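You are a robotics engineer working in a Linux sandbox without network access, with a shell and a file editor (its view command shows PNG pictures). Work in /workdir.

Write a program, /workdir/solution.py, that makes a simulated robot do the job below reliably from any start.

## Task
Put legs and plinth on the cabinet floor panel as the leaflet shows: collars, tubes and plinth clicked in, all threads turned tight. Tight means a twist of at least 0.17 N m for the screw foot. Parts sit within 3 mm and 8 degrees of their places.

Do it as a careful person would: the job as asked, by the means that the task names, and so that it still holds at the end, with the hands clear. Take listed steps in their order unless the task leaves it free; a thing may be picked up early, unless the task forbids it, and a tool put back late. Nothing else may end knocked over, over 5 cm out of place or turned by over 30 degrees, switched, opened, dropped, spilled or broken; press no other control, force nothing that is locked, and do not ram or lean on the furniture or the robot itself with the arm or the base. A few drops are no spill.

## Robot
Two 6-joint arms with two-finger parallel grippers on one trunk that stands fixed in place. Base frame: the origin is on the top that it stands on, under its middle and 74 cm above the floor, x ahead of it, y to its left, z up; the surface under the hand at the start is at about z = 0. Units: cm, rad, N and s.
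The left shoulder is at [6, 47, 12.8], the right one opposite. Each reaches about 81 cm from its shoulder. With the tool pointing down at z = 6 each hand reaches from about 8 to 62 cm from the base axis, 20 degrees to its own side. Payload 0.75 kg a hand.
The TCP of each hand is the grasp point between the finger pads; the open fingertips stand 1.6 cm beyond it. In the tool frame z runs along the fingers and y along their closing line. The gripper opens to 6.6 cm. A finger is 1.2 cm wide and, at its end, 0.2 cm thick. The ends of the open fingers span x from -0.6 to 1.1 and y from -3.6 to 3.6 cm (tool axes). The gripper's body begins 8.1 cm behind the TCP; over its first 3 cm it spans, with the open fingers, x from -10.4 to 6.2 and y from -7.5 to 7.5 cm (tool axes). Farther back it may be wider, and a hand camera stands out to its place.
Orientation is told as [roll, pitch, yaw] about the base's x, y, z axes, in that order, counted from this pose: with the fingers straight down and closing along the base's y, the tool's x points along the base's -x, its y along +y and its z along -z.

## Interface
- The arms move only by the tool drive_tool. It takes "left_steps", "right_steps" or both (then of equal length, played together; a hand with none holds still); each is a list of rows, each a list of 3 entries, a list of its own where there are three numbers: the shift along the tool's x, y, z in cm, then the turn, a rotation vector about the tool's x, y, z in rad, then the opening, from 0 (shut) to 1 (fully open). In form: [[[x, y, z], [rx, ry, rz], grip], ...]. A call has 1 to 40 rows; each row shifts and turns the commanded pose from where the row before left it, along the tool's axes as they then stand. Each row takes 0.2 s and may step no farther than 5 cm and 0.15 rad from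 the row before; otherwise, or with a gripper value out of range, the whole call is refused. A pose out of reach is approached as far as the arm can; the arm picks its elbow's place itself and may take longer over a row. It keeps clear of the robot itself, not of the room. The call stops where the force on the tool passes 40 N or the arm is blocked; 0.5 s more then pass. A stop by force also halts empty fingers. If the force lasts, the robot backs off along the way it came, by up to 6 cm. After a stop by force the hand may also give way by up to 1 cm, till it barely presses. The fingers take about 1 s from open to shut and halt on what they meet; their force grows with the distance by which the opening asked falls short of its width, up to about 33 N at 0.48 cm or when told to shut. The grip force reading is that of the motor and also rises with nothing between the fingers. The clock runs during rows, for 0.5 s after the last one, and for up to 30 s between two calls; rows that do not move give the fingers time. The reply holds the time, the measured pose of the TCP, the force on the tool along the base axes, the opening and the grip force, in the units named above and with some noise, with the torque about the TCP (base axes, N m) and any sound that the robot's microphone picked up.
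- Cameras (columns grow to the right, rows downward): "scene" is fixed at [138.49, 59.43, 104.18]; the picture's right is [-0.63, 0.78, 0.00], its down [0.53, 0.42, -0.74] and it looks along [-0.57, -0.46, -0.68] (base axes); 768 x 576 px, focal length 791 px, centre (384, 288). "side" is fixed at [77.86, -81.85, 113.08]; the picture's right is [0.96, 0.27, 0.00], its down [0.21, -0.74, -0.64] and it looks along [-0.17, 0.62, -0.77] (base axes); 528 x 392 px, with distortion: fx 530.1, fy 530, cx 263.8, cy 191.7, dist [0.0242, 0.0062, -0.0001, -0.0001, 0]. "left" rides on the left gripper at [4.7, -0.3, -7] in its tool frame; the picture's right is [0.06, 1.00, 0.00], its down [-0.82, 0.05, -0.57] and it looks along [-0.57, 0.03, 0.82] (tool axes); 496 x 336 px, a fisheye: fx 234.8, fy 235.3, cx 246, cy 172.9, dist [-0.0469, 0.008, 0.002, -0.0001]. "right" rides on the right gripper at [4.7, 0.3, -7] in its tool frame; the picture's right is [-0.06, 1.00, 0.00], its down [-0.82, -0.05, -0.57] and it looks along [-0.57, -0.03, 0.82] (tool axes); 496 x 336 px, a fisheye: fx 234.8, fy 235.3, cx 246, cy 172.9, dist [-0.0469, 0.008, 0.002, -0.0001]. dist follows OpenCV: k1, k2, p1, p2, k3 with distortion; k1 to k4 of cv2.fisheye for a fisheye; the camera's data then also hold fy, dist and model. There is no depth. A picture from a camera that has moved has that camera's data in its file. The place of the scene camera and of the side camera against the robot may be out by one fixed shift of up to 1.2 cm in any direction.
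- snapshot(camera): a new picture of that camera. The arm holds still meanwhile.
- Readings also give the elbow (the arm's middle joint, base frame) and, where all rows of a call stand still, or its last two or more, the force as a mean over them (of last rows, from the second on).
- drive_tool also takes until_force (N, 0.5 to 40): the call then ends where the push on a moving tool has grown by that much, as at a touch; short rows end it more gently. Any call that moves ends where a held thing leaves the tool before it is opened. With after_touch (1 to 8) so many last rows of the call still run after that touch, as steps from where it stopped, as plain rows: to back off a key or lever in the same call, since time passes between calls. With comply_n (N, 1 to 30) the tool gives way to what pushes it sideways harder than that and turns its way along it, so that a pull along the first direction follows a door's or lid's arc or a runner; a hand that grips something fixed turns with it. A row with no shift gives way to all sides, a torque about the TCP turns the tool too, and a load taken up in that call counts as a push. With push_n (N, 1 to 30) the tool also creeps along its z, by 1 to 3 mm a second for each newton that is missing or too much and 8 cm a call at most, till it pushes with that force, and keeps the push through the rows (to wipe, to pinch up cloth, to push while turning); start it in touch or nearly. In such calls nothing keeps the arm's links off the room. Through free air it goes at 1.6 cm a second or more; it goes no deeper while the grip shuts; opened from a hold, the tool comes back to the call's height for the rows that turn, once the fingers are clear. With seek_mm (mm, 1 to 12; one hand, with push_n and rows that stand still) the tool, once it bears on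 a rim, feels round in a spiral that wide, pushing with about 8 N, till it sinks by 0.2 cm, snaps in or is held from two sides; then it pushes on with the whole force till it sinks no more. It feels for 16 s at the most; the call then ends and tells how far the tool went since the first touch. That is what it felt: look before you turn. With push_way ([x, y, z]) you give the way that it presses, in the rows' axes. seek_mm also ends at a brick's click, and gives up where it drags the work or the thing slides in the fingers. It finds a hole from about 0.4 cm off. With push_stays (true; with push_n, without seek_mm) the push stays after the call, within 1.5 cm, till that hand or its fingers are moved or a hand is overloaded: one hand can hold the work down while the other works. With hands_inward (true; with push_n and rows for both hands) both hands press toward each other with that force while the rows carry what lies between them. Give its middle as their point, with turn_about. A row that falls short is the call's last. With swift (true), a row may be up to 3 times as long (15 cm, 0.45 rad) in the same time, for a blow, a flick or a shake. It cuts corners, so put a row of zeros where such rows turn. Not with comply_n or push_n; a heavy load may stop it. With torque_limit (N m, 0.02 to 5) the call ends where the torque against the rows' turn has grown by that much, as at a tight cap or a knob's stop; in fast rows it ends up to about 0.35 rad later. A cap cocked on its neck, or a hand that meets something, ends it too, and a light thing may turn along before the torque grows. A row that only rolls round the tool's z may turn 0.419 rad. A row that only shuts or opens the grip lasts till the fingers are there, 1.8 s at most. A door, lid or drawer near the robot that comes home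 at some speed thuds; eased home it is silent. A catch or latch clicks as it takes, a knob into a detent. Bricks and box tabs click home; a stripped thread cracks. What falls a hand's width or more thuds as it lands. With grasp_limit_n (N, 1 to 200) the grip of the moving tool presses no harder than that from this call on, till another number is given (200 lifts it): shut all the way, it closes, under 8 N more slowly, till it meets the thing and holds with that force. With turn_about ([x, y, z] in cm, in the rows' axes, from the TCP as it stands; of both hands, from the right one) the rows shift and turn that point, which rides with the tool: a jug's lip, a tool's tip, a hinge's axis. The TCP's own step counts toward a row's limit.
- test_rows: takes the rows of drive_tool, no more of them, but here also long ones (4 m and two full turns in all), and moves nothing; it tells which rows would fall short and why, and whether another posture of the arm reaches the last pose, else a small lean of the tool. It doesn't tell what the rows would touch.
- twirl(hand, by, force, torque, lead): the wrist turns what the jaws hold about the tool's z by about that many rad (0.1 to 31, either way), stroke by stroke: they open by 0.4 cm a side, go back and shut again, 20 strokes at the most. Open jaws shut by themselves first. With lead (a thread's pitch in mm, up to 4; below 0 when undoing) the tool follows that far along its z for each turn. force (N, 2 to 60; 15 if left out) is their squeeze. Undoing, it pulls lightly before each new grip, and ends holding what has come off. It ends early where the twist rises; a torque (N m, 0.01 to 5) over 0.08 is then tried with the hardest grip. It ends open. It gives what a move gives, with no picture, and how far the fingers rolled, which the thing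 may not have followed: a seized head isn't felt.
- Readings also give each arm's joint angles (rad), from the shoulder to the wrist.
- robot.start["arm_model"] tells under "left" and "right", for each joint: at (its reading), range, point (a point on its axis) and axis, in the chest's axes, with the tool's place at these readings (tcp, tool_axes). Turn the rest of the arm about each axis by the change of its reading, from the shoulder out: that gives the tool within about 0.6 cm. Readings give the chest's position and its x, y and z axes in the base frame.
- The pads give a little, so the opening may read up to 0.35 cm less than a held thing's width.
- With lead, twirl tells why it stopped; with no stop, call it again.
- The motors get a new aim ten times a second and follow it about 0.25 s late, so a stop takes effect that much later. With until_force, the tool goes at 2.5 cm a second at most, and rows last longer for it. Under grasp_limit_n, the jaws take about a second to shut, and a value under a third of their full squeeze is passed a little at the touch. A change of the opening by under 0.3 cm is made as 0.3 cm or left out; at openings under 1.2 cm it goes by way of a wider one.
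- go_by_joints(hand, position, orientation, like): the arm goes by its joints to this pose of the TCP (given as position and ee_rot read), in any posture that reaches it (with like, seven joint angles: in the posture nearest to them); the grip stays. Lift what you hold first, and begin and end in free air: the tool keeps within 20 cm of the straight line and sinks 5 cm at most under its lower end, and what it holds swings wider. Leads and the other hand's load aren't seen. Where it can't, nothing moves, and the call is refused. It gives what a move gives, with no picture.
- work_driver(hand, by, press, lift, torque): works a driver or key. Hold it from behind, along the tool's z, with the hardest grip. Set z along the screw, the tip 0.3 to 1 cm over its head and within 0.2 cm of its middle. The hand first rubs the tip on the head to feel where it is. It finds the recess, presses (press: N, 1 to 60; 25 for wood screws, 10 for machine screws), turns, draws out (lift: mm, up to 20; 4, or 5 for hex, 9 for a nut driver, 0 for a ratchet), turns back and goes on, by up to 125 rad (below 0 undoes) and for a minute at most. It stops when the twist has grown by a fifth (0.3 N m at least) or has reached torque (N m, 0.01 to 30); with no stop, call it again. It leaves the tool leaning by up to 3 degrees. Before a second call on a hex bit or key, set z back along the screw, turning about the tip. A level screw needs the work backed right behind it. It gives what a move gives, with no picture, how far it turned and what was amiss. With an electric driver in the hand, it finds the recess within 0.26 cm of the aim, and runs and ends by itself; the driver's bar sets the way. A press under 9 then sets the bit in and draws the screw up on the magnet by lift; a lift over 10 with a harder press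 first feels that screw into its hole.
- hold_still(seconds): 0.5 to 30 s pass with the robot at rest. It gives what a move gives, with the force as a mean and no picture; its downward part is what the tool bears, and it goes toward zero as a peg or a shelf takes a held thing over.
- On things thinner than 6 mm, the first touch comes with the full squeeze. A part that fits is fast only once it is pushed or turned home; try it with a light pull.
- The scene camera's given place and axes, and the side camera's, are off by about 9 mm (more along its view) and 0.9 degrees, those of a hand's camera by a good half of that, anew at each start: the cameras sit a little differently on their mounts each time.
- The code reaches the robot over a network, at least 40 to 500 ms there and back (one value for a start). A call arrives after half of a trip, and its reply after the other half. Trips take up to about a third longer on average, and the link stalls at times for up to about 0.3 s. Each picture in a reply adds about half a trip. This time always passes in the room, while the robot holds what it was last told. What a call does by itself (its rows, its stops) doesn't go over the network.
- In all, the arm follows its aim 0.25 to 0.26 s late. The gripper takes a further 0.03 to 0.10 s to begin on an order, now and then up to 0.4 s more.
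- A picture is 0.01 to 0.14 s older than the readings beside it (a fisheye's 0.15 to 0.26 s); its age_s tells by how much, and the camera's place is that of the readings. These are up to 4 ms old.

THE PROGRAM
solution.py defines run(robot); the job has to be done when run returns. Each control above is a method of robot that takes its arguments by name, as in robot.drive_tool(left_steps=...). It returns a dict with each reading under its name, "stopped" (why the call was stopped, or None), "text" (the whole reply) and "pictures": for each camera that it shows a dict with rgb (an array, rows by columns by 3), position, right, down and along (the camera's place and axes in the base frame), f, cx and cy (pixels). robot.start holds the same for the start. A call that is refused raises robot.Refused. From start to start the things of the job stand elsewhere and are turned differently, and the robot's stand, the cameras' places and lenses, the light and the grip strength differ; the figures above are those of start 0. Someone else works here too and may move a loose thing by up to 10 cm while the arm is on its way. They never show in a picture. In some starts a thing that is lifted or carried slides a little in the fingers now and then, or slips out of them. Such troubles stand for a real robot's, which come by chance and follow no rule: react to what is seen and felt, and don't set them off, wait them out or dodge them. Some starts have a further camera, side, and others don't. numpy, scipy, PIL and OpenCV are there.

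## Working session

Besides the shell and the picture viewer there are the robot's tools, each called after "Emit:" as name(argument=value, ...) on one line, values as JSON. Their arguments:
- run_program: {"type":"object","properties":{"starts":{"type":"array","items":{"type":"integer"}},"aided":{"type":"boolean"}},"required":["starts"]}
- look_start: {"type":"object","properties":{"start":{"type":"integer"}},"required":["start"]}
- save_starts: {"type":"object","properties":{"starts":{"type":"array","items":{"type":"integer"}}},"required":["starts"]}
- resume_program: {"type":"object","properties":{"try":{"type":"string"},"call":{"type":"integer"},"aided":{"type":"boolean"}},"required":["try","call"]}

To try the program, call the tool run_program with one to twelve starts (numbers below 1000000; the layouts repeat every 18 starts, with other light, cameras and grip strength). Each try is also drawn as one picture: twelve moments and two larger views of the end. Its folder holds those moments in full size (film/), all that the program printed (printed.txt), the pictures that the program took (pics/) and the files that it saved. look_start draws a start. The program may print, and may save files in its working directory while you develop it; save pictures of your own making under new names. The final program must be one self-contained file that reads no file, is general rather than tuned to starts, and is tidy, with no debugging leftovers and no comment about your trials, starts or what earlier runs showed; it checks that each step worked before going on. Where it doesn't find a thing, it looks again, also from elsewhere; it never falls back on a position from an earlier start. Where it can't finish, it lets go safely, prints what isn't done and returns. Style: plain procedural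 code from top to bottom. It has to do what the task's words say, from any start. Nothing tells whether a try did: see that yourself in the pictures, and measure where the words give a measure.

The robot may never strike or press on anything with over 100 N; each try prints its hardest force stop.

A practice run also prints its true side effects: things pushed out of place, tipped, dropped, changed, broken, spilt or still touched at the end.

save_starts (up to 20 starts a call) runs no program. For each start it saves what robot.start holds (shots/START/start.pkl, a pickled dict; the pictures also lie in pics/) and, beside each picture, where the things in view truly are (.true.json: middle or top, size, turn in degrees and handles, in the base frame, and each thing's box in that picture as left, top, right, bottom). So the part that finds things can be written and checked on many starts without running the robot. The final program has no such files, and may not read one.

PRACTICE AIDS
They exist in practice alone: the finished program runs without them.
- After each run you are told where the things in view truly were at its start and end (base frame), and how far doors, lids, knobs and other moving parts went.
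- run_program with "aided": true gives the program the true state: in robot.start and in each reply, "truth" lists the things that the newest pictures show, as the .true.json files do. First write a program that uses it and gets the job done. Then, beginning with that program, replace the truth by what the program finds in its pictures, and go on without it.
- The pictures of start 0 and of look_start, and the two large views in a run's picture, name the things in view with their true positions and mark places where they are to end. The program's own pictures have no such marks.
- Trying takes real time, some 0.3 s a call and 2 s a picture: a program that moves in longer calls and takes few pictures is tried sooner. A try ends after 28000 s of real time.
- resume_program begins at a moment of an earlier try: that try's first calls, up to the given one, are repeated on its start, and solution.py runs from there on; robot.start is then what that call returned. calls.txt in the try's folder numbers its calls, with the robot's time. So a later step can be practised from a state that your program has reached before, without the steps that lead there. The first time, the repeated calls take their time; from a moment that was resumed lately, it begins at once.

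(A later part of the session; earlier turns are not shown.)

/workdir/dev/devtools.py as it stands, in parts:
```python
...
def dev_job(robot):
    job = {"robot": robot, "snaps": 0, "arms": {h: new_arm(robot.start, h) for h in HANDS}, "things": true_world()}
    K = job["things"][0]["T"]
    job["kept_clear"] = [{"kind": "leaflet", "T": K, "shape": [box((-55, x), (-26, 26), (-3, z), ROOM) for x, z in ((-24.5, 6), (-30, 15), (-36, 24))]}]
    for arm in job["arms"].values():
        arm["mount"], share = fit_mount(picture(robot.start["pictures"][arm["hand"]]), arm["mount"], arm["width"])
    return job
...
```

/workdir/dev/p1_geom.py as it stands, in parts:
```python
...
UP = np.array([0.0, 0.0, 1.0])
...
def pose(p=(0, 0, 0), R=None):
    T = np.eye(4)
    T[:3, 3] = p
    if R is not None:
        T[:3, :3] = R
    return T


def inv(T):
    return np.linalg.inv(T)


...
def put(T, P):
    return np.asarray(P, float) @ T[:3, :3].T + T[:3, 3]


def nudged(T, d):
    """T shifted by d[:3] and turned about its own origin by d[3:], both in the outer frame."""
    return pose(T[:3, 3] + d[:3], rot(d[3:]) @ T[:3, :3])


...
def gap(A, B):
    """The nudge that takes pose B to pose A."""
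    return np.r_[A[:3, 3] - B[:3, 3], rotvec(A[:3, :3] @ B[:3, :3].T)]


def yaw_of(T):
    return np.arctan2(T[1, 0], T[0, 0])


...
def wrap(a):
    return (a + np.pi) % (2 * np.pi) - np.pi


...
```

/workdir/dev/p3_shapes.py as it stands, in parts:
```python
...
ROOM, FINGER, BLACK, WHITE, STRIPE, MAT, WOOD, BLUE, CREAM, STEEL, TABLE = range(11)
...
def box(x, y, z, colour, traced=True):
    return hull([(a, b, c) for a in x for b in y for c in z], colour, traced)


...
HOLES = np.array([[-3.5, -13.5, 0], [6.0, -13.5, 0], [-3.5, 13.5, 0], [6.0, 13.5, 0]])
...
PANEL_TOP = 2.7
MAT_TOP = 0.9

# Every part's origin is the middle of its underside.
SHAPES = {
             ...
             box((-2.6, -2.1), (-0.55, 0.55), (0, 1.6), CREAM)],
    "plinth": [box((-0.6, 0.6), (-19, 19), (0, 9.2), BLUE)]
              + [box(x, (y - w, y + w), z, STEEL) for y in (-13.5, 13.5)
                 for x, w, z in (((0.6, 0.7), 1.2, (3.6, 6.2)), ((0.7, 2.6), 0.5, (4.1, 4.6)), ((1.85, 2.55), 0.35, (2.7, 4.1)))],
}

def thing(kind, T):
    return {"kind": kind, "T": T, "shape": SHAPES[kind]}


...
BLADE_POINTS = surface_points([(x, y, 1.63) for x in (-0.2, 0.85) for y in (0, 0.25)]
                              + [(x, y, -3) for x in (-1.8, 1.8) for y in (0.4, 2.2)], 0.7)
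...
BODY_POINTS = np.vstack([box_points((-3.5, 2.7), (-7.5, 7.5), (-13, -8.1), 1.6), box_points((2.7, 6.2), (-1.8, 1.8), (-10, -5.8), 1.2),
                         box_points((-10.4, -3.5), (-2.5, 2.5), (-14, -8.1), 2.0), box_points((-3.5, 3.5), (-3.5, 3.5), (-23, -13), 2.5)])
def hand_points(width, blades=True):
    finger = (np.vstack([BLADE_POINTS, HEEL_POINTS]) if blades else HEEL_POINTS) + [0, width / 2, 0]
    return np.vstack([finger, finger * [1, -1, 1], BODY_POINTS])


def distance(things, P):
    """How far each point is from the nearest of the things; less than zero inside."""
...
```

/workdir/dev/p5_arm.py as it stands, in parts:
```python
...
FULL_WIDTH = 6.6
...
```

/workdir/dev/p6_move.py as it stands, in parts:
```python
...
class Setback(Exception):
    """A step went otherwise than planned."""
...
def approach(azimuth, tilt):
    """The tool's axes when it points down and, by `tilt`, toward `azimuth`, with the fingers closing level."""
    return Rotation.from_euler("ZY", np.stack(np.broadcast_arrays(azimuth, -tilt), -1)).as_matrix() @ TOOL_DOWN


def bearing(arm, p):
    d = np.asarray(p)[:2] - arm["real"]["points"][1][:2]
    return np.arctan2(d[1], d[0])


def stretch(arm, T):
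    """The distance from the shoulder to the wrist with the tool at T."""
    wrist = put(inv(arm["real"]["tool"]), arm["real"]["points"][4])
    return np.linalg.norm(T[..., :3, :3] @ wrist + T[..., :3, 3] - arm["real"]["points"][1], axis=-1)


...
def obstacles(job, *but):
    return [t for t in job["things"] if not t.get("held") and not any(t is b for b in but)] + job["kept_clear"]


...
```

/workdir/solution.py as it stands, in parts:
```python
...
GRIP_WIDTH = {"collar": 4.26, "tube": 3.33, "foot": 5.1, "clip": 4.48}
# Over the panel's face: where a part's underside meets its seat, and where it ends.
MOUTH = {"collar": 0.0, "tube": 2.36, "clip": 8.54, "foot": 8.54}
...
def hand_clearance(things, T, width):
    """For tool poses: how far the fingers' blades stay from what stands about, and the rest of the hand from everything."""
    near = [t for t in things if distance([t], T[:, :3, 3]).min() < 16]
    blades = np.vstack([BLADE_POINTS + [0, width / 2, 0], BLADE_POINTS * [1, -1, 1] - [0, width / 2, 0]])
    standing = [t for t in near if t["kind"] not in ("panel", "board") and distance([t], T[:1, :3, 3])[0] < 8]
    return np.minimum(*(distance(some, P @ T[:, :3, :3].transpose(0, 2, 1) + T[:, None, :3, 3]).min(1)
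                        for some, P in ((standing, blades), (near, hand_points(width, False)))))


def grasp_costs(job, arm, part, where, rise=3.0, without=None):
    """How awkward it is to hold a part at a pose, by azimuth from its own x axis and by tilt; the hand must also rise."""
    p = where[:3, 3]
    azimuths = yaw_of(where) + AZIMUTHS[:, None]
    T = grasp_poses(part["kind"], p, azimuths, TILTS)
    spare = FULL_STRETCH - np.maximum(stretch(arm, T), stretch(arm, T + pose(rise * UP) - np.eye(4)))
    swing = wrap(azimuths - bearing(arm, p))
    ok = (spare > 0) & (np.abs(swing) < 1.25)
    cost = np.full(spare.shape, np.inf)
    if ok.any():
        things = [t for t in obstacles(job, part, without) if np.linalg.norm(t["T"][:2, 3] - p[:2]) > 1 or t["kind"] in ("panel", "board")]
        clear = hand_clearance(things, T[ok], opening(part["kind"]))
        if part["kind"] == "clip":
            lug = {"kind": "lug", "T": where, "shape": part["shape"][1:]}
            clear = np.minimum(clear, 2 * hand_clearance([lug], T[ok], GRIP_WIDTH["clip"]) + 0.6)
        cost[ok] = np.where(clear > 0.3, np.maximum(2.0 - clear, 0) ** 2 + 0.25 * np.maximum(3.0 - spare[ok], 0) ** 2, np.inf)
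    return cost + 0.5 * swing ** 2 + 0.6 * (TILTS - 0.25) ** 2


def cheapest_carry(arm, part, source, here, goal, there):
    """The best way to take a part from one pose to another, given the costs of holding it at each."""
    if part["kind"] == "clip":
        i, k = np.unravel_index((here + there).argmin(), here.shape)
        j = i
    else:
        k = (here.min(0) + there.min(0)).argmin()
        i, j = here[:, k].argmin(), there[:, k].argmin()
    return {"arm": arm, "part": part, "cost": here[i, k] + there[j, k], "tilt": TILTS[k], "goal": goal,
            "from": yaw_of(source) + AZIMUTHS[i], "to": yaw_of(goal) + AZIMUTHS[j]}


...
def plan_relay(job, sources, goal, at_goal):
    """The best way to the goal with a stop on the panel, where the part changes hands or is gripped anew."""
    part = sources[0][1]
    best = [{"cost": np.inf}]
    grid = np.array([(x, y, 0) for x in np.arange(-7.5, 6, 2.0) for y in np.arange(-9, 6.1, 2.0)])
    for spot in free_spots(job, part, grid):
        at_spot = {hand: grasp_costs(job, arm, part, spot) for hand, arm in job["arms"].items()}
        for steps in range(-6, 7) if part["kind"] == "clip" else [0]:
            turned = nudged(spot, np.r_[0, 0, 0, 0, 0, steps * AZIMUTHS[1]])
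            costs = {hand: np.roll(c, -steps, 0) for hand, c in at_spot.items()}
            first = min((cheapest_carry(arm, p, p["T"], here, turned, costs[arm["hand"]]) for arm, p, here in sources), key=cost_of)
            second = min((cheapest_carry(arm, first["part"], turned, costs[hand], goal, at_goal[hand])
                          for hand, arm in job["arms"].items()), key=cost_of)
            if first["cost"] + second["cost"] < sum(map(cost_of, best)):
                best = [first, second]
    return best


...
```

```bash
cd /workdir; cat dev/t1.py dev/e4.py dev/e5.py dev/e6.py dev/e7.py; cat dev/dv.py dev/plot.py dev/mont.py; ls shots/0 shots/0/pics; ls runs; ls runs/016_start12
```

```text
import sys,glob,time
exec(''.join(open(f).read() for f in sorted(glob.glob('/workdir/dev/p[0-9]*.py'))+['/workdir/dev/devtools.py']))
class Rb: pass
rb=Rb(); rb.start=pickle.load(open('/workdir/shots/12/start.pkl','rb'))
job=dev_job(rb); W=job['things']; K=W[0]['T']; job['panel']=W[0]
for kind,order in (('collar',(3,2,1,0)),('tube',(3,1,2,0)),('clip',(0,2)),('foot',(1,0,3,2))):
    for hi in order:
        if kind=='collar' and hi==0: W[7]['T']=pose([43.3,-29.5,.9])
        t=time.time()
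        goal=K@pose(HOLES[hi]+HOME[kind]*UP)
        cs=plan_fetch(job,[w for w in W if w['kind']==kind and not w.get('set')],goal,MOUTH[kind]-HOME[kind]+1)
        print(kind,hi,f'{time.time()-t:.1f}s')
        for p in cs: print('    ',p['arm']['hand'],p['part']['T'][:2,3],'->',p['goal'][:2,3],f"yaw {yaw_of(p['goal']):.2f} cost {p['cost']:.1f} tilt {p['tilt']:.1f} az {wrap(p['from']):.1f} {wrap(p['to']):.1f}"); p['part']['T']=p['goal']
        p['part']['set']=True
def run(robot):
    job = dev_job(robot); W = job["things"]
    L, R = job["arms"]["left"], job["arms"]["right"]
    warm_up(job)
    travel(job, L, pose([47, 8, 27], approach(-1.57, 0.9)))
    for k, az in enumerate((0, 1.57, 0.8)):
        travel(job, R, pose([47, -9, 20], approach(az, 0)), 2)
        pic = snapshot(job, "left")
        pickle.dump((pic, tool_pose(L) @ L["mount"], tool_pose(R), R["width"]), open(f"hand{k}.pkl", "wb"))
    park(job, L)
    for kind, part in (("collar", W[5]), ("tube", W[9])):
        c = plan_fetch(job, [part], seat(job, 0, HOME[kind]), 3)[0]; show(c)
        take(job, R, part, c["from"], c["tilt"])
        goal = bring_over(job, R, c["goal"], c["to"], MOUTH[kind] - HOME[kind] + 4)
        truth(job, kind); print(part["T"][:3, 3])
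        checkpoint(job, kind)
        if lead_in(job, R, shifted(goal, (MOUTH[kind] - HOME[kind]) * UP)):
            print("snapped", press_home(job, R, goal))
        if kind == "collar":
            a0 = R["aim"].copy()
            for j, d in ((1, 0), (1, .02), (1, -.02), (2, .02), (2, -.02), (4, .04), (4, -.04), (0, .03), (3, .06), (5, .1)):
                r = drive(job, R, [a0 + d * np.eye(6)[j]], 4)
                print("ID", j, d, np.round((R["aim"] - R["q"]) * 1e3), r["right_mean force"], r["right_moment"])
            print(R["q"], tool_pose(R)[:3, 3])
        let_go(job, R)
        part["T"] = goal
    park(job, R)
    c = plan_fetch(job, [W[12]], seat(job, 0, HOME["foot"]), 4)[0]; show(c)
    take(job, L, W[12], c["from"], c["tilt"])
    goal = bring_over(job, L, c["goal"], c["to"], MOUTH["foot"] - HOME["foot"] + 4)
    truth(job, "foot"); print(W[12]["T"][:3, 3])
    checkpoint(job, "foot")
    print(lead_in(job, L, shifted(goal, (MOUTH["foot"] - HOME["foot"]) * UP)))
    truth(job)
def level(s, yaw=None): return covariance([s, s, 1e-3], [1e-4, 1e-4, yaw or s / 15])
def run(robot):
    job = restore(robot, "/workdir/runs/010_start12/cp_foot.pkl"); W = job["things"]; job["panel"] = W[0]
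    L, R = job["arms"]["left"], job["arms"]["right"]
    W[5]["set"] = W[9]["set"] = True; W[0]["spread"] = level(.3)
    foot = W[12]
    spot = pose([55.7, 4.5, 2.7], foot["T"][:3, :3]); spot = pose(spot[:3, 3], rot(UP * yaw_of(foot["T"])))
    lead_in(job, L, spot, 0.2); let_go(job, L); foot["T"] = spot; foot["spread"] = level(.3, 1e-3)
    park(job, L)
    c = plan_fetch(job, [foot], seat(job, 0, HOME["foot"]), 4)[0]; show(c)
    take(job, R, foot, c["from"], c["tilt"])
    goal = bring_over(job, R, seat(job, 0, HOME["foot"]), c["to"], MOUTH["foot"] - HOME["foot"] + 3)
    goal = pose(seat(job, 0, HOME["foot"])[:3, 3], goal[:3, :3])
    print("panel", W[0]["T"][:3, 3], yaw_of(W[0]["T"]), foot["T"][:3, 3]); truth(job, "foot")
    print(lead_in(job, R, shifted(goal, (MOUTH["foot"] - HOME["foot"]) * UP)))
    follow(job, R, line_to(R, goal @ inv(R["in_hand"]), .5), 2); print(gap(foot["T"], goal))
    bear_down(job, R, R["q"], goal[:3, 3], 0)
    R["held"], foot["held"] = None, False
    set_grip(job, R, 6.6); truth(job, "foot")
    pic, C, _ = look(job, R)
    checkpoint(job, "in")
def foot_truth(job):
    r = job["robot"].snapshot(camera="scene")
    t = [t for t in r["truth"] if "foot" in t["name"] and t["centre"][1] < 0][0]
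    return t
def run(robot):
    job = restore(robot, "/workdir/runs/011_start12/cp_in.pkl"); W = job["things"]; job["panel"] = W[0]
    L, R = job["arms"]["left"], job["arms"]["right"]
    foot = W[12]; foot["set"] = False
    LOG["verbose"] = 0
    tilt = 0.7; b = bearing(R, foot["T"][:3, 3]); az = np.linspace(b + .8, b - .8, 13)
    def arc(azs):
        qs, q = [], R["q"]
        for a in azs:
            q = solve(R, grasp_poses("foot", foot["T"][:3, 3] - .15 * UP, a, tilt), q); qs.append(q)
        return qs
    T = grasp_poses("foot", foot["T"][:3, 3], az, tilt)
    print("clear", hand_clearance(obstacles(job, foot), T, 6.6).round(1), stretch(R, T).round(1))
    follow(job, R, line_to(R, grasp_poses("foot", foot["T"][:3, 3], b, tilt)))
    follow(job, R, arc(az[6::-1]), 1)
    limit, last, still = 5, foot_truth(job), 0
    for n in range(40):
        foot["spread"] = covariance([.1, .1, .2], 1e-3)
        W[0]["spread"] = covariance([.3, .3, 1e-3], [1e-4, 1e-4, .02]); foot["set"] = False
        look(job, R); print("   panel", W[0]["T"][:2, 3], round(yaw_of(W[0]["T"]), 3))
        G = grasp_poses("foot", foot["T"][:3, 3] - .15 * UP, az[0], tilt)
        e0 = gap(G, tool_pose(R))
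        r = set_grip(job, R, 0, 2, grasp_limit_n=limit); gf = r["right_gripper_force"]
        r = follow(job, R, arc(az[1:]), 1, 1.25)
        G = grasp_poses("foot", foot["T"][:3, 3] - .15 * UP, az[-1], tilt)
        t = foot_truth(job); turned = (last["yaw"] - t["yaw"]) % 180; last = t
        print(n, "lim", limit, gf, "w", R["width"], "turned", turned, "at", t["centre"], "est", foot["T"][:3, 3], "e0", e0[:3], "e1", gap(G, tool_pose(R))[:3], "aim-q", np.round((R["aim"] - R["q"]) * 1e3)[3:], "M", r["right_moment"], "F", r["right_ft_force"])
        if "crack" in r["text"]: break
        set_grip(job, R, 6.6, 1)
        follow(job, R, arc(az[-2::-1]), 1, 1.25)
        if turned < 45 or turned > 150:
            if still == 0: checkpoint(job, "seated")
            still += 1
            if limit >= 33: break
            limit = min(33, round(limit * 1.35))
def run(robot):
    kind = "tube"
    job = restore(robot, f"/workdir/runs/010_start12/cp_{kind}.pkl"); W = job["things"]; job["panel"] = W[0]
    R = job["arms"]["right"]; part = R["held"]; LOG["verbose"] = 0
    W[5]["set"] = True
    for d, a in [(d, a) for d in (.15, .3) for a in (0, 1.57, 3.14, 4.71)] + [(.22, .65), (.22, 2.2), (.22, 3.8), (.22, 5.4)]:
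        W[0]["spread"] = covariance([.2, .2, 1e-3], [1e-4, 1e-4, .01])
        pic, C, _ = look(job, R); look_at_held(job, R, pic, C, covariance(0.2, [0.03, 0.03, 1e-3]))
        entry = pose(seat(job, 0, MOUTH[kind])[:3, 3], rot(UP * yaw_of(part["T"])))
        off = d * np.array([np.cos(a), np.sin(a), 0])
        ok = lead_in(job, R, shifted(entry, off), 0.3)
        print("RESULT", off, ok, gap(part["T"], entry)[:3], W[0]["T"][:2, 3], job["snaps"])
        if job["snaps"] > 1: break
        follow(job, R, line_to(R, shifted(entry @ inv(R["in_hand"]), 3 * UP)), 1)
import pickle, sys, glob, json
sys.path.insert(0,'/workdir/dev')
for f in ['p1_geom','p2_kin','p3_shapes','p4_fit']:
    exec(compile(open(f'/workdir/dev/{f}.py').read(),f,'exec'))
from mont import mont
np.set_printoptions(precision=2,suppress=True,linewidth=200)
def true_world():
    K=pose([59.2,5.5,2.7])
    w=[thing('panel',K),thing('board',K)]
    for p in [(66.7,-20.5),(58.9,-29.5),(51.1,-20.5),(43.3,-29.5)]: w.append(thing('collar',pose([*p,.9])))
    for p in [(66.7,-29.5),(58.9,-20.5),(51.1,-29.5),(43.3,-20.5)]: w.append(thing('tube',pose([*p,.9])))
    for p in [(52.5,31.7),(43.8,31.7),(52.5,40.7),(43.8,40.7)]: w.append(thing('foot',pose([*p,.9])))
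    for p in [(64.5,31.7),(64.5,40.7)]: w.append(thing('clip',pose([*p,.9])))
    w.append(thing('plinth',pose([41.9,5.5,.9])))
    return w
def overlay(pic,C,things,s=2,used=None,all_lines=False):
    im=cv2.resize(pic['rgb'][...,::-1],None,fx=s,fy=s,interpolation=cv2.INTER_CUBIC).copy()
    used=[k for k,t in enumerate(things) if t['kind']!='finger'] if used is None else used
    if all_lines:
        for t in things:
            for sh in t['shape']:
                pass
    e=visible_edges(pic,C,things,used)
    if len(e['uv'])==0: return im
    off,f=find_edges(pic,e,2)
    for uv,o,ff in zip(e['uv'],off,f):
        cv2.circle(im,tuple(np.round((uv+.5)*s-.5).astype(int)),1 if s>2 else 0,(0,255,0) if ff and abs(o)<1 else (0,0,255),-1) if s>2 else cv2.rectangle(im,tuple(np.floor((uv+.5)*s-.5).astype(int)),tuple(np.floor((uv+.5)*s+.5).astype(int)),(0,255,0) if ff and abs(o)<1 else (0,0,255),-1)
    return im
import numpy as np, cv2
COL=[(200,80,0),(0,0,220),(0,160,0),(0,0,0),(0,170,220),(180,0,180),(150,150,0),(120,120,120)]
def panel(series,title='',w=300,h=260,equal=False):
    """series: list of (x,y,line)"""
    im=np.full((h,w,3),255,'u1')
    X=np.concatenate([np.asarray(s[0],float) for s in series]);Y=np.concatenate([np.asarray(s[1],float) for s in series])
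    x0,x1,y0,y1=X.min(),X.max()+1e-9,Y.min(),Y.max()+1e-9
    f=lambda x,y:(int(35+(x-x0)/(x1-x0)*(w-45)),int(h-22-(y-y0)/(y1-y0)*(h-45)))
    def ticks(a,b):
        s=10**np.floor(np.log10((b-a)/3)); s*= 5 if (b-a)/s>15 else 2 if (b-a)/s>7 else 1
        return np.arange(np.ceil(a/s)*s,b,s)
    for t in ticks(x0,x1): cv2.line(im,f(t,y0),f(t,y1),(225,225,225)); cv2.putText(im,f'{t:.4g}',(f(t,y0)[0]-10,h-8),0,.35,(0,0,0))
    for t in ticks(y0,y1): cv2.line(im,f(x0,t),f(x1,t),(225,225,225)); cv2.putText(im,f'{t:.4g}',(1,f(x0,t)[1]+3),0,.35,(0,0,0))
    for k,s in enumerate(series):
        P=[f(x,y) for x,y in zip(s[0],s[1])]
        if len(s)<3 or s[2]:
            for a,b in zip(P,P[1:]): cv2.line(im,a,b,COL[k%8],1,cv2.LINE_AA)
        for p in P: cv2.circle(im,p,2,COL[k%8],-1)
    cv2.putText(im,title,(35,14),0,.42,(0,0,0))
    return im
def save(panels,cols,path='/tmp/a.png'):
    while len(panels)%cols: panels.append(np.full_like(panels[0],255))
    cv2.imwrite(path,np.vstack([np.hstack(panels[i:i+cols]) for i in range(0,len(panels),cols)]))
import sys, cv2, numpy as np
def mont(ims,cols,out='/tmp/a.png',scale=1.0,labels=None):
    ims=[cv2.imread(i) if isinstance(i,str) else i for i in ims]
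    ims=[cv2.resize(i,None,fx=scale,fy=scale,interpolation=cv2.INTER_CUBIC if scale>1 else cv2.INTER_AREA) for i in ims]
    h=max(i.shape[0] for i in ims); w=max(i.shape[1] for i in ims)
    rows=-(-len(ims)//cols); M=np.zeros((rows*h,cols*w,3),'u1')
    for k,i in enumerate(ims):
        M[k//cols*h:k//cols*h+i.shape[0],k%cols*w:k%cols*w+i.shape[1]]=i
        if labels: cv2.putText(M,str(labels[k]),(k%cols*w+3,k//cols*h+14),0,.5,(0,255,255),1)
    cv2.imwrite(out,M)
if __name__=='__main__':
    f=sys.argv[3:]
    mont(f,int(sys.argv[1]),scale=float(sys.argv[2]),labels=[x.split('/')[-1][:-4] for x in f])
shots/0:
pics
start.pkl

shots/0/pics:
000_left.json
000_left.png
000_left.true.json
000_right.json
000_right.png
000_right.true.json
000_scene.json
000_scene.png
000_scene.true.json
000_side.json
000_side.png
000_side.true.json
003_start12
004_start12
005_start3
006_start12
007_start12
007_start5
008_start12
008_start5
009_start12
010_start12
011_start12
012_start12
013_start12
014_start12
015_start12
016_start12
calls.txt
film
film.png
follow.pkl
ov
pics
printed.txt
solution.py
```

View /workdir/start0/pics/000_scene.png

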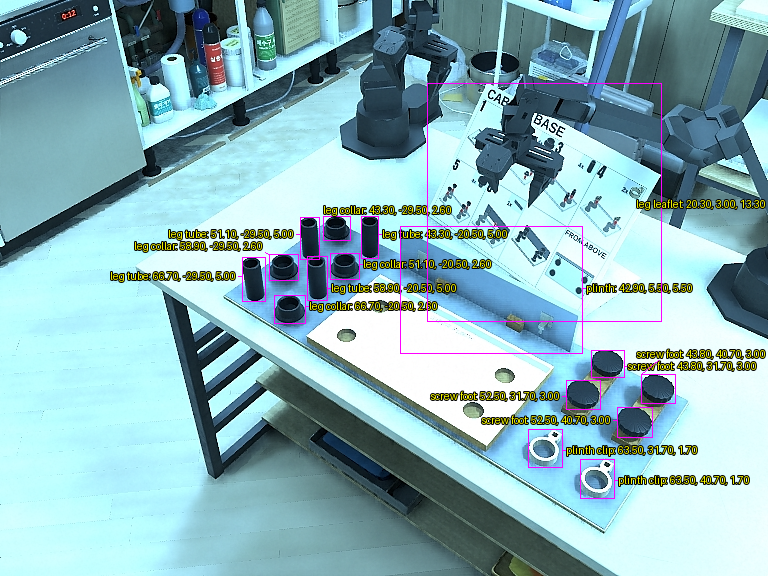

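```bash
cd /workdir; sed -e 's/^        if kind==.collar. and hi==0.*$//' dev/t1.py > /tmp/t1.py; time python3 /tmp/t1.py; cat runs/010_start12/printed.txt | head -120 | cut -c1-200
```

```text
collar 3 4.7s
     right [ 43.3 -29.5] -> [55.7  0.5] yaw 0.00 cost 0.3 tilt 0.7 az 0.4 0.8
     left [55.7  0.5] -> [65.2 19. ] yaw 0.00 cost 0.2 tilt 0.7 az -0.8 -0.4
collar 2 4.8s
     right [ 58.9 -29.5] -> [55.7  0.5] yaw 0.00 cost 2.8 tilt 0.7 az 1.4 0.8
     left [55.7  0.5] -> [55.7 19. ] yaw 0.00 cost 0.2 tilt 0.7 az -0.8 -0.5
collar 1 5.0s
     right [ 51.1 -20.5] -> [51.7 -3.5] yaw 0.00 cost 3.9 tilt 0.3 az 0.7 0.8
     right [51.7 -3.5] -> [65.2 -8. ] yaw 0.00 cost 0.8 tilt 0.8 az 1.6 0.7
collar 0 0.2s
     left [ 66.7 -20.5] -> [55.7 -8. ] yaw 0.00 cost inf tilt 0.0 az 0.0 0.0
tube 3 4.8s
     right [ 66.7 -29.5] -> [51.7  0.5] yaw 0.00 cost 0.2 tilt 0.6 az 0.3 0.8
     left [51.7  0.5] -> [65.2 19. ] yaw 0.00 cost 0.1 tilt 0.6 az -0.8 -0.4
tube 1 0.5s
     right [ 51.1 -29.5] -> [65.2 -8. ] yaw 0.00 cost 0.5 tilt 0.9 az 0.4 0.5
tube 2 5.0s
     right [ 58.9 -20.5] -> [51.7  0.5] yaw 0.00 cost 0.2 tilt 0.6 az 0.5 0.8
     left [51.7  0.5] -> [55.7 19. ] yaw 0.00 cost 0.1 tilt 0.6 az -0.8 -0.5
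tube 0 0.3s
     right [ 43.3 -20.5] -> [55.7 -8. ] yaw 0.00 cost 0.1 tilt 0.5 az 0.7 0.7
clip 0 7.2s
     left [64.5 31.7] -> [55.7  2.5] yaw 0.00 cost 0.5 tilt 0.6 az -0.5 -0.5
     right [55.7  2.5] -> [55.7 -8. ] yaw 0.00 cost 1.9 tilt 0.8 az 0.4 0.4
clip 2 0.3s
     left [64.5 40.7] -> [55.7 19. ] yaw 0.00 cost 0.0 tilt 0.3 az -0.3 -0.3
foot 1 7.6s
     left [43.8 40.7] -> [55.7  4.5] yaw 0.00 cost 0.1 tilt 0.6 az -0.1 -0.7
     right [55.7  4.5] -> [65.2 -8. ] yaw 0.00 cost 1.0 tilt 0.9 az 0.5 0.7
foot 0 0.8s
     left [52.5 40.7] -> [55.7 -8. ] yaw 0.00 cost 1.3 tilt 1.1 az -0.9 -0.8
foot 3 0.6s
     left [43.8 31.7] -> [65.2 19. ] yaw 0.00 cost 0.5 tilt 0.7 az -1.0 -0.4
foot 2 0.4s
     left [52.5 31.7] -> [55.7 19. ] yaw 0.00 cost 0.0 tilt 0.3 az -0.3 -0.5
  look #1 t=4.6 seen [419. 366.] change [ 0.21  0.65 -0.02] [ 1.2  1.1 -1.7]
  look #2 t=8.6 seen [490. 434.] change [ 0.08 -0.06  0.09] [0.1 0.3 0.1]
  look #3 t=14.5 seen [378. 361.] change [-0.45 -0.19 -0.38] [-0.9  1.6 -4.3]
  look #4 t=18.9 seen [470. 439.] change [0.6  0.31 0.45] [-0.  -0.1  0.1]
PLAN right {'cost': 0.08, 'tilt': 0.5, 'from': 0.52, 'to': 0.65}
  look #5 t=45.0 seen [480. 390.] change [-0.19 -0.03 -0.32] [0.2 0.  0.4]
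    trim [-0.12  0.11  0.17] [ 0.1 -0.2  0.2]
    trim [ 0.18 -0.06  0.25] [-0.1 -1.  -0.4]
    trim [-0.13  0.02  0.06] [ 0.4 -0.4 -0.3]
  look #6 t=50.7 seen [387. 279.] change [-0.02 -0.06  0.04] [-0. -0. -0.]
  took collar 4.18 32.9
  look #7 t=59.7 seen [230. 182.] change [0.25 0.17 0.25] [ 0.  -0.2  0. ]
  held #8 t=59.7 seen [66. 64.] change [ 0.1   0.05 -0.02] [ 0.4 -0.5  0. ]
   TRUTH leg collar [66.7, -20.5, 2.6] yaw 90.0 tilt 0
   TRUTH leg collar [58.9, -29.5, 2.6] yaw 90.0 tilt 0
   TRUTH leg collar [51.1, -20.5, 2.6] yaw 90.0 tilt 0
   TRUTH leg collar [55.9, -7.7, 7.7] yaw 97.0 tilt 1
[55.91 -7.7   5.97]
CHECKPOINT collar t 62.2
    trim [ 0.16 -0.25 -0.  ] [ 0.6 -0.4 -0.1]
    trim [ 0.03  0.01 -0.  ] [ 0.5 -0.3  0.6]
  led in [-0.07 -0.03 -1.   -0.01  0.01 -0.01]
  drive t 70.1 [55.64 -7.98  5.11] F [-7.2, -4.6, 11.8] w 4.18 None ['heard: snap']
  press 4 [-0.05  0.02 -0.11  0.   -0.    0.  ] [-8.11, -6.05, 11.47]
snapped True
ID 1 0 [-1. 20. -3. -1. 10.  6.] [-6.7, -5.26, 12.69] [-0.03, -0.12, -0.08]
ID 1 0.02 [-3. 36.  5.  8.  1. -7.] [-20.51, -17.14, 17.08] [0.27, -0.1, 0.12]
ID 1 -0.02 [-2. -4.  6.  4. -0. -2.] [8.89, 7.49, 12.48] [-0.38, 0.41, -0.03]
ID 2 0.02 [-2. 21. 14.  4. 15. -3.] [7.67, 6.21, 15.87] [0.07, -0.09, -0.08]
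ID 2 -0.02 [ -1.  17. -17.   3.   4.  -0.] [-21.38, -16.73, 9.0] [0.03, -0.31, 0.0]
ID 4 0.04 [-0. 15. 10. -2. 26.  3.] [-0.96, 0.08, 7.67] [0.33, -0.74, -0.06]
ID 4 -0.04 [  0.  13.   3.  -1. -19.   5.] [-4.54, -3.45, 18.53] [-0.6, 0.66, 0.06]
ID 0 0.03 [28. 12.  6.  5. 19.  3.] [12.13, 0.77, 12.28] [0.18, 0.06, 0.01]
ID 3 0.06 [ 9. 12.  4. 22. 20. 21.] [0.1, -2.95, 8.45] [-0.31, -0.93, 0.05]
ID 5 0.1 [-1. 11.  7.  5. 12. 19.] [-10.27, -8.13, 7.69] [0.09, -0.68, 0.15]
[0.67 0.74 1.1  0.01 0.78 0.02] [55.85 -7.9   4.96]
PLAN right {'cost': 0.08, 'tilt': 0.5, 'from': 0.65, 'to': 0.65}
  look #9 t=95.3 seen [498. 380.] change [-0.04 -0.09 -0.08] [-0.1  0.3 -0. ]
    trim [-0.02  0.07  0.2 ] [-0.  -0.1  0.2]
    trim [0.09 0.15 0.3 ] [ 0.3 -0.5 -0.1]
    trim [-0.04  0.01  0.1 ] [ 0.1 -0.3  0.1]
  look #10 t=100.8 seen [332. 248.] change [-0.04 -0.07 -0.03] [ 0.  0. -0.]
  took tube 3.24 33.2
  look #11 t=108.9 seen [343. 285.] change [0.01 0.04 0.15] [ 0.1 -0.1  0.1]
  held #12 t=108.9 seen [67. 54.] change [-0.07  0.05  0.07] [ 0.2 -0.1 -0. ]
   TRUTH leg tube [66.7, -29.5, 5.0] yaw 90.0 tilt 0
   TRUTH leg tube [58.9, -20.5, 5.0] yaw 90.0 tilt 0
   TRUTH leg tube [51.1, -29.5, 5.0] yaw 90.0 tilt 0
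   TRUTH leg tube [55.7, -8.0, 12.2] yaw 90.0 tilt 1
[55.45 -8.14  8.2 ]
CHECKPOINT tube t 111.4
    trim [ 0.07  0.   -0.  ] [ 0.5 -0.3 -0. ]
    trim [ 0.08 -0.1   0.  ] [ 0.3 -0.2 -0.1]
    trim [-0.02  0.03 -0.  ] [ 0.3 -0.1  0.4]
  led in [-0.09 -0.09 -1.32 -0.02  0.01 -0.01]
  press 4 [ 0.14  0.11  0.16  0.   -0.01  0.  ] [6.78, 4.93, 18.66]
  drive t 122.0 [55.65 -8.02 10.22] F [12.6, 9.6, 24.9] w 3.24 None ['heard: snap']
  press 8 [ 0.09  0.06  0.01  0.   -0.01  0.01] [10.51, 8.62, 24.29]
snapped True
PLAN left {'cost': 0.22, 'tilt': 0.5, 'from': 6.15, 'to': 5.63}
  look #13 t=136.0 seen [388. 259.] change [ 0.15 -0.13 -0.03] [0.  0.1 0. ]
    trim [-0.09 -0.06  0.12] [ 0.1 -0.2  0. ]
  look #14 t=138.9 seen [209. 122.] change [ 0.07 -0.02 -0.04] [ 0.  0. -0.]
  took foot 5.02 33.0
  look #15 t=146.9 seen [291. 241.] change [-0.2  -0.06 -0.03] [-0.  -0.1  0.1]
  held #16 t=146.9 seen [65. 47.] change [ 0.13 -0.    0.06] [-2.  -1.1  0. ]
   TRUTH screw foot [52.5, 31.7, 3.0] yaw 90.0 tilt 0
   TRUTH screw foot [43.8, 31.7, 3.0] yaw 90.0 tilt 0
   TRUTH screw foot [55.8, 4.6, 10.8] yaw 60.0 tilt 2
   TRUTH screw foot [43.8, 40.7, 3.0] yaw 90.0 tilt 0
[55.51  4.52  8.83]
CHECKPOINT foot t 149.4
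    trim [ 0.17 -0.02 -0.  ] [-0.4 -0.3 -0.1]
    trim [ 0.06  0.02 -0.  ] [-0.4 -0.  -0. ]
    trim [ 0.01 -0.09  0.  ] [-0.6 -0.1 -0.5]
    trim [0.04 0.02 0.  ] [-0.2 -0.3 -0.8]
  led in [-0.24 -0.01 -1.88  0.02  0.03  0.02]
True
   TRUTH plinth clip [63.5, 31.7, 1.7] yaw 90.0 tilt 0
   TRUTH plinth clip [63.5, 40.7, 1.7] yaw 90.0 tilt 0
   TRUTH leg collar [66.7, -20.5, 2.6] yaw 90.0 tilt 0
   TRUTH leg tube [66.7, -29.5, 5.0] yaw 90.0 tilt 0
   TRUTH screw foot [52.5, 31.7, 3.0] yaw 90.0 tilt 0
   TRUTH leg collar [58.9, -29.5, 2.6] yaw 90.0 tilt 0
   TRUTH leg tube [58.9, -20.5, 5.0] yaw 90.0 tilt 0
   TRUTH screw foot [43.8, 31.7, 3.0] yaw 90.0 tilt 0
   TRUTH leg collar [51.1, -20.5, 2.6] yaw 90.0 tilt 0
   TRUTH leg tube [51.1, -29.5, 5.0] yaw 90.0 tilt 0
   TRUTH screw foot [55.8, 4.5, 5.7] yaw 61.0 tilt 2
   TRUTH leg collar [55.9, -7.9, 3.4] yaw 94.0 tilt 0
   TRUTH leg tube [55.9, -7.9, 7.2] yaw 89.0 tilt 0
   TRUTH screw foot [43.8, 40.7, 3.0] yaw 90.0 tilt 0
   TRUTH plinth [42.8, 5.5, 5.5] yaw 90.0 tilt 0
   TRUTH cabinet floor panel [59.4, 5.6, 1.8] yaw 90.0 tilt 0
real	0m43.112s
user	0m42.308s
sys	0m0.282s
```

```bash
cd /workdir; python3 - <<'E'
import re
def sub(f,a,b):
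    s=open(f).read(); assert s.count(a)==1,(f,a,s.count(a)); open(f,'w').write(s.replace(a,b))
sub('dev/p3_shapes.py','''    "plinth": [box((-0.6, 0.6), (-19, 19), (0, 9.2), BLUE)]
              + [box(x, (y - w, y + w), z, STEEL) for y in (-13.5, 13.5)
                 for x, w, z in (((0.6, 0.7), 1.2, (3.6, 6.2)), ((0.7, 2.6), 0.5, (4.1, 4.6)), ((1.85, 2.55), 0.35, (2.7, 4.1)))],
''','''    "plinth": [box((-2.8, -1.6), (-19, 19), (-2.7, 6.5), BLUE)]
              + [box(x, (y - w, y + w), z, STEEL) for y in (-13.5, 13.5)
                 for x, w, z in (((-1.6, -1.5), 1.2, (0.9, 3.5)), ((-1.5, 0.4), 0.5, (1.4, 1.9)), ((-0.35, 0.35), 0.35, (0, 1.4)))],
''')
sub('dev/p3_shapes.py',"# Every part's origin is the middle of its underside.","# A part's origin is the middle of its underside; the plinth's lies between the tips of its two hooks.")
sub('dev/devtools.py',"pose([41.9,5.5,.9])","pose([44.1,5.5,3.6])")
sub('dev/dv.py',"pose([41.9,5.5,.9])","pose([44.1,5.5,3.6])")
E
cat > dev/p7_plan.py <<'E'

# ---------------------------------------------------------------- choosing how to hold a part

PAD = pose([0.3, 0, 0.8])
GRIP_AT = {"collar": [0, 0, 2.6], "tube": [0, 0, 6.4], "foot": [0, 0, 3.6], "clip": [0, 0, 1.15], "plinth": [-2.2, 0, 5.3]}
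GRIP_WIDTH = {"collar": 4.26, "tube": 3.33, "foot": 5.1, "clip": 4.48, "plinth": 1.2}
ROUND = ("collar", "tube", "foot")
# Over the panel's face: where a part's origin meets its seat, and where it ends.
MOUTH = {"collar": 0.0, "tube": 2.36, "clip": 8.54, "foot": 8.54, "plinth": 3.96}
HOME = {"collar": -1.0, "tube": 0.4, "clip": 2.36, "foot": 5.9, "plinth": 2.7}
SOCKET = np.array([-3.4, 0, 0])
TILTS = np.arange(0, 1.11, 0.1)
AZIMUTHS = np.radians(np.arange(0, 360, 7.5))
FULL_STRETCH = 59.6
EASY = 2.0


def opening(kind):
    return min(FULL_WIDTH, GRIP_WIDTH[kind] + 1.8)


def grasp_poses(kind, where, azimuths, tilts):
    azimuths, tilts = np.broadcast_arrays(azimuths, tilts)
    T = np.tile(pose(put(where, GRIP_AT[kind])), (azimuths.size, 1, 1))
    T[:, :3, :3] = approach(azimuths.ravel(), tilts.ravel())
    return (T @ inv(PAD)).reshape(azimuths.shape + (4, 4))


def least_distance(things, T, points):
    return distance(things, points @ T[:, :3, :3].transpose(0, 2, 1) + T[:, None, :3, 3]).min(1)


def hand_clearance(things, T, width):
    """For tool poses: how far the fingers' blades stay from what stands about, and the rest of the hand from everything."""
    near = [t for t in things if distance([t], T[:, :3, 3]).min() < 16]
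    blades = np.vstack([BLADE_POINTS + [0, width / 2, 0], BLADE_POINTS * [1, -1, 1] - [0, width / 2, 0]])
    standing = [t for t in near if t["kind"] not in ("panel", "board") and distance([t], T[:1, :3, 3])[0] < 8]
    return np.minimum(least_distance(standing, T, blades), least_distance(near, T, hand_points(width, False)))


def grasp_costs(job, arm, part, where, rise=3.0, without=None):
    """How awkward it is to hold a part at a pose, by azimuth from its own x axis and by tilt; the hand must also rise."""
    kind, p = part["kind"], where[:3, 3]
    azimuths = yaw_of(where) + AZIMUTHS[:, None]
    T = grasp_poses(kind, where, azimuths, TILTS)
    spare = FULL_STRETCH - np.maximum(stretch(arm, T), stretch(arm, T + pose(rise * UP) - np.eye(4)))
    swing = wrap(azimuths - bearing(arm, p))
    ok = (spare > 0) & (np.abs(swing) < 1.25)
    if kind == "plinth":
        ok &= np.abs(np.cos(AZIMUTHS[:, None])) < 0.01
    cost = np.full(spare.shape, np.inf)
    if ok.any():
        things = [t for t in obstacles(job, part, without) if np.linalg.norm(t["T"][:2, 3] - p[:2]) > 1 or t["kind"] in ("panel", "board")]
        clear = hand_clearance(things, T[ok], opening(kind))
        if kind == "clip":
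            lug = {"kind": "lug", "T": where, "shape": part["shape"][1:]}
            clear = np.minimum(clear, 2 * hand_clearance([lug], T[ok], GRIP_WIDTH[kind]) + 0.6)
        if kind == "plinth":
            clear = np.minimum(clear, least_distance([thing(kind, where)], T[ok], BODY_POINTS))
        cost[ok] = np.where(clear > 0.3, np.maximum(2.0 - clear, 0) ** 2 + 0.25 * np.maximum(3.0 - spare[ok], 0) ** 2, np.inf)
    return cost + 0.5 * swing ** 2 + 0.6 * (TILTS - 0.25) ** 2


def least_cost(job, part, without=None):
    return min(grasp_costs(job, arm, part, part["T"], without=without).min() for arm in job["arms"].values())


def cheapest_carry(arm, part, source, here, goal, there):
    """The best way to take a part from one pose to another, given the costs of holding it at each."""
    if part["kind"] in ROUND:
        k = (here.min(0) + there.min(0)).argmin()
        i, j = here[:, k].argmin(), there[:, k].argmin()
    else:
        i, k = np.unravel_index((here + there).argmin(), here.shape)
        j = i
    return {"arm": arm, "part": part, "cost": here[i, k] + there[j, k], "tilt": TILTS[k], "goal": goal,
            "from": yaw_of(source) + AZIMUTHS[i], "to": yaw_of(goal) + AZIMUTHS[j]}


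def cost_of(carry):
    return carry["cost"]


def loose_parts(job, kind=None):
    return [t for t in job["things"] if t["kind"] in GRIP_AT and kind in (None, t["kind"]) and "hole" not in t]


def spots_on_panel(job, part):
    """Poses between the panel's holes where a part can stand apart from the others."""
    points = np.array([(x, y, 0) for x in np.arange(-7.5, 6, 2.0) for y in np.arange(-9, 6.1, 2.0)])
    P = put(job["panel"]["T"], points[np.linalg.norm(points[:, None] - HOLES, axis=2).min(1) > 5])
    others = [t for t in obstacles(job, part) if t["kind"] not in ("panel", "board")]
    free = np.min([distance(others, P + h * UP) for h in (0.5, 3.5)], 0) > 4.5
    return [pose(p, job["panel"]["T"][:3, :3]) for p in P[free]]


def spots_on_mat(job, part):
    """Poses on the bare mat where a part can stand apart from the others."""
    points = np.array([(x, y, MAT_TOP - PANEL_TOP) for x in np.arange(-16.5, 9, 3.5) for y in np.arange(-36.75, 37, 3.5)])
    P = put(job["board"]["T"], points)
    others = [dict(t, shape=t["shape"][3:]) if t is job["board"] else t for t in obstacles(job, part)]
    free = np.min([distance(others, P + h * UP) for h in (0.5, 3.5)], 0) > 4.5
    return [pose(p, part["T"][:3, :3]) for p in P[free]]


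def plan_relay(job, sources, goal, at_goal):
    """The best way to the goal with a stop on the panel, where the part changes hands or is gripped anew."""
    part = sources[0][1]
    best = [{"cost": np.inf}]
    for spot in spots_on_panel(job, part):
        at_spot = {hand: grasp_costs(job, arm, part, spot) for hand, arm in job["arms"].items()}
        for steps in [0] if part["kind"] in ROUND else range(-12, 13):
            turned = nudged(spot, np.r_[0, 0, 0, 0, 0, steps * AZIMUTHS[1]])
            costs = {hand: np.roll(c, -steps, 0) for hand, c in at_spot.items()}
            first = min((cheapest_carry(arm, p, p["T"], here, turned, costs[arm["hand"]]) for arm, p, here in sources), key=cost_of)
            second = min((cheapest_carry(arm, first["part"], turned, costs[hand], goal, at_goal[hand])
                          for hand, arm in job["arms"].items()), key=cost_of)
            if first["cost"] + second["cost"] < sum(map(cost_of, best)):
                best = [first, second]
    return best


def plan_clearing(job, parts):
    """The carry that best takes a neighbour out of the way of one of the parts. Its cost includes that of taking the part."""
    pairs = [(part, other) for part in parts for other in loose_parts(job)
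             if other is not part and other["kind"] != "plinth" and np.linalg.norm(gap(other["T"], part["T"])[:2]) < 14]
    best = {"cost": np.inf}
    if not pairs:
        return best
    part, other = min(pairs, key=lambda pair: least_cost(job, *pair) + least_cost(job, pair[1]))
    source = other["T"]
    here = {hand: grasp_costs(job, arm, other, source) for hand, arm in job["arms"].items()}
    for spot in spots_on_mat(job, other) + spots_on_panel(job, other)[::3]:
        carry = min((cheapest_carry(arm, other, source, here[hand], spot, grasp_costs(job, arm, other, spot))
                     for hand, arm in job["arms"].items()), key=cost_of)
        carry["cost"] += 0.8 * (spot[2, 3] > job["panel"]["T"][2, 3] - 0.5)
        if carry["cost"] < best["cost"]:
            other["T"] = spot
            carry["cost"] += least_cost(job, part)
            other["T"] = source
            best = min(best, carry, key=cost_of)
    return best


def next_carry(job, parts, goal):
    """The next carry on the way of one of the parts to the goal; "last" tells whether it ends there."""
    kind = parts[0]["kind"]
    at_goal = {hand: grasp_costs(job, arm, parts[0], goal, MOUTH[kind] - HOME[kind] + 1) for hand, arm in job["arms"].items()}
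    sources = [(arm, part, grasp_costs(job, arm, part, part["T"])) for arm in job["arms"].values() for part in parts]
    hemmed = min(here.min() for _, _, here in sources)
    if hemmed > EASY:
        clearing = plan_clearing(job, parts)
        if clearing["cost"] < hemmed:
            return dict(clearing, last=False)
    carries = [min((cheapest_carry(arm, part, part["T"], here, goal, at_goal[arm["hand"]]) for arm, part, here in sources), key=cost_of)]
    if carries[0]["cost"] > EASY and kind != "plinth":
        carries = min(carries, plan_relay(job, sources, goal, at_goal), key=lambda c: sum(map(cost_of, c)) + len(c))
    if not np.isfinite(carries[0]["cost"]):
        raise Setback(f"no hand can take a {kind} to its place")
    return dict(carries[0], last=len(carries) == 1)
E
cat > dev/t1.py <<'E'
import sys,glob,time
exec(''.join(open(f).read() for f in sorted(glob.glob('/workdir/dev/p[0-7]*.py'))+['/workdir/dev/devtools.py']))
class Rb: pass
rb=Rb(); rb.start=pickle.load(open('/workdir/shots/12/start.pkl','rb'))
job=dev_job(rb); W=job['things']; K=W[0]['T']; job['panel']=W[0]; job['board']=W[1]
for kind,order in (('collar',(3,2,1,0)),('tube',(3,1,2,0)),('clip',(0,2)),('foot',(1,0,3,2)),('plinth',(0,))):
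    for hi in order:
        goal=K@pose(HOLES[hi]+HOME[kind]*UP) if kind!='plinth' else K@pose([-6.9,0,2.7])
        for i in range(5):
            t=time.time()
            p=next_carry(job,loose_parts(job,kind),goal)
            print(kind,hi,f'{time.time()-t:.1f}s',p['arm']['hand'],p['part']['kind'],p['part']['T'][:2,3],'->',p['goal'][:2,3],f"yaw {yaw_of(p['goal']):.2f} cost {p['cost']:.1f} tilt {p['tilt']:.1f} az {wrap(p['from']):.1f} {wrap(p['to']):.1f}"); p['part']['T']=p['goal']
            if p['last']: break
        p['part']['hole']=hi
E
time python3 dev/t1.py; python3 -c "
import pickle;s=pickle.load(open('shots/12/start.pkl','rb'));print(s['arm_model']['left']['range'])"
```

```text
collar 3 4.4s right collar [ 43.3 -29.5] -> [55.7  0.5] yaw 0.00 cost 0.3 tilt 0.7 az 0.4 0.8
collar 3 0.7s left collar [55.7  0.5] -> [65.2 19. ] yaw 0.00 cost 0.2 tilt 0.7 az -0.8 -0.4
collar 2 4.6s right collar [ 58.9 -29.5] -> [55.7  0.5] yaw 0.00 cost 2.8 tilt 0.7 az 1.4 0.8
collar 2 0.6s left collar [55.7  0.5] -> [55.7 19. ] yaw 0.00 cost 0.2 tilt 0.7 az -0.8 -0.5
collar 1 5.1s right collar [ 51.1 -20.5] -> [51.7 -3.5] yaw 0.00 cost 3.9 tilt 0.3 az 0.7 0.8
collar 1 0.2s right collar [51.7 -3.5] -> [65.2 -8. ] yaw 0.00 cost 0.8 tilt 0.8 az 1.6 0.7
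collar 0 3.9s right tube [ 58.9 -20.5] -> [ 42.7  -31.25] yaw 0.00 cost 0.2 tilt 0.3 az 0.5 0.4
collar 0 0.2s right collar [ 66.7 -20.5] -> [55.7 -8. ] yaw 0.00 cost 0.3 tilt 0.6 az 0.1 0.7
tube 3 4.5s right tube [ 42.7  -31.25] -> [51.7  0.5] yaw 0.00 cost 0.2 tilt 0.6 az 0.4 0.8
tube 3 0.6s left tube [51.7  0.5] -> [65.2 19. ] yaw 0.00 cost 0.1 tilt 0.6 az -0.8 -0.4
tube 1 0.4s right tube [ 66.7 -29.5] -> [65.2 -8. ] yaw 0.00 cost 0.5 tilt 0.9 az 0.3 0.5
tube 2 5.1s right tube [ 51.1 -29.5] -> [51.7  0.5] yaw 0.00 cost 0.2 tilt 0.6 az 0.4 0.8
tube 2 0.6s left tube [51.7  0.5] -> [55.7 19. ] yaw 0.00 cost 0.1 tilt 0.6 az -0.8 -0.5
tube 0 0.3s right tube [ 43.3 -20.5] -> [55.7 -8. ] yaw 0.00 cost 0.1 tilt 0.5 az 0.7 0.7
clip 0 7.4s left clip [64.5 31.7] -> [55.7  2.5] yaw 0.00 cost 0.5 tilt 0.6 az -0.5 -0.5
clip 0 0.4s right clip [55.7  2.5] -> [55.7 -8. ] yaw 0.00 cost 1.9 tilt 0.8 az 0.4 0.4
clip 2 0.3s left clip [64.5 40.7] -> [55.7 19. ] yaw 0.00 cost 0.0 tilt 0.3 az -0.3 -0.3
foot 1 7.9s left foot [43.8 40.7] -> [55.7  4.5] yaw 0.00 cost 0.1 tilt 0.6 az -0.1 -0.7
foot 1 0.9s right foot [55.7  4.5] -> [65.2 -8. ] yaw 0.00 cost 1.0 tilt 0.9 az 0.5 0.7
foot 0 0.8s left foot [52.5 40.7] -> [55.7 -8. ] yaw 0.00 cost 1.3 tilt 1.1 az -0.9 -0.8
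foot 3 0.6s left foot [43.8 31.7] -> [65.2 19. ] yaw 0.00 cost 0.5 tilt 0.7 az -1.0 -0.4
foot 2 0.4s left foot [52.5 31.7] -> [55.7 19. ] yaw 0.00 cost 0.0 tilt 0.3 az -0.3 -0.5
plinth 0 0.0s left plinth [44.1  5.5] -> [52.3  5.5] yaw 0.00 cost 1.0 tilt 0.5 az -1.6 -1.6
[[-3.05433, 3.05433], [-1.81514, 1.22173], [0.0, 0.0], [0.03491, 3.10669], [-3.05433, 3.05433], [-1.8326, 2.19911], [-3.05433, 3.05433]]
real	0m50.608s
user	0m50.261s
sys	0m0.189s
```

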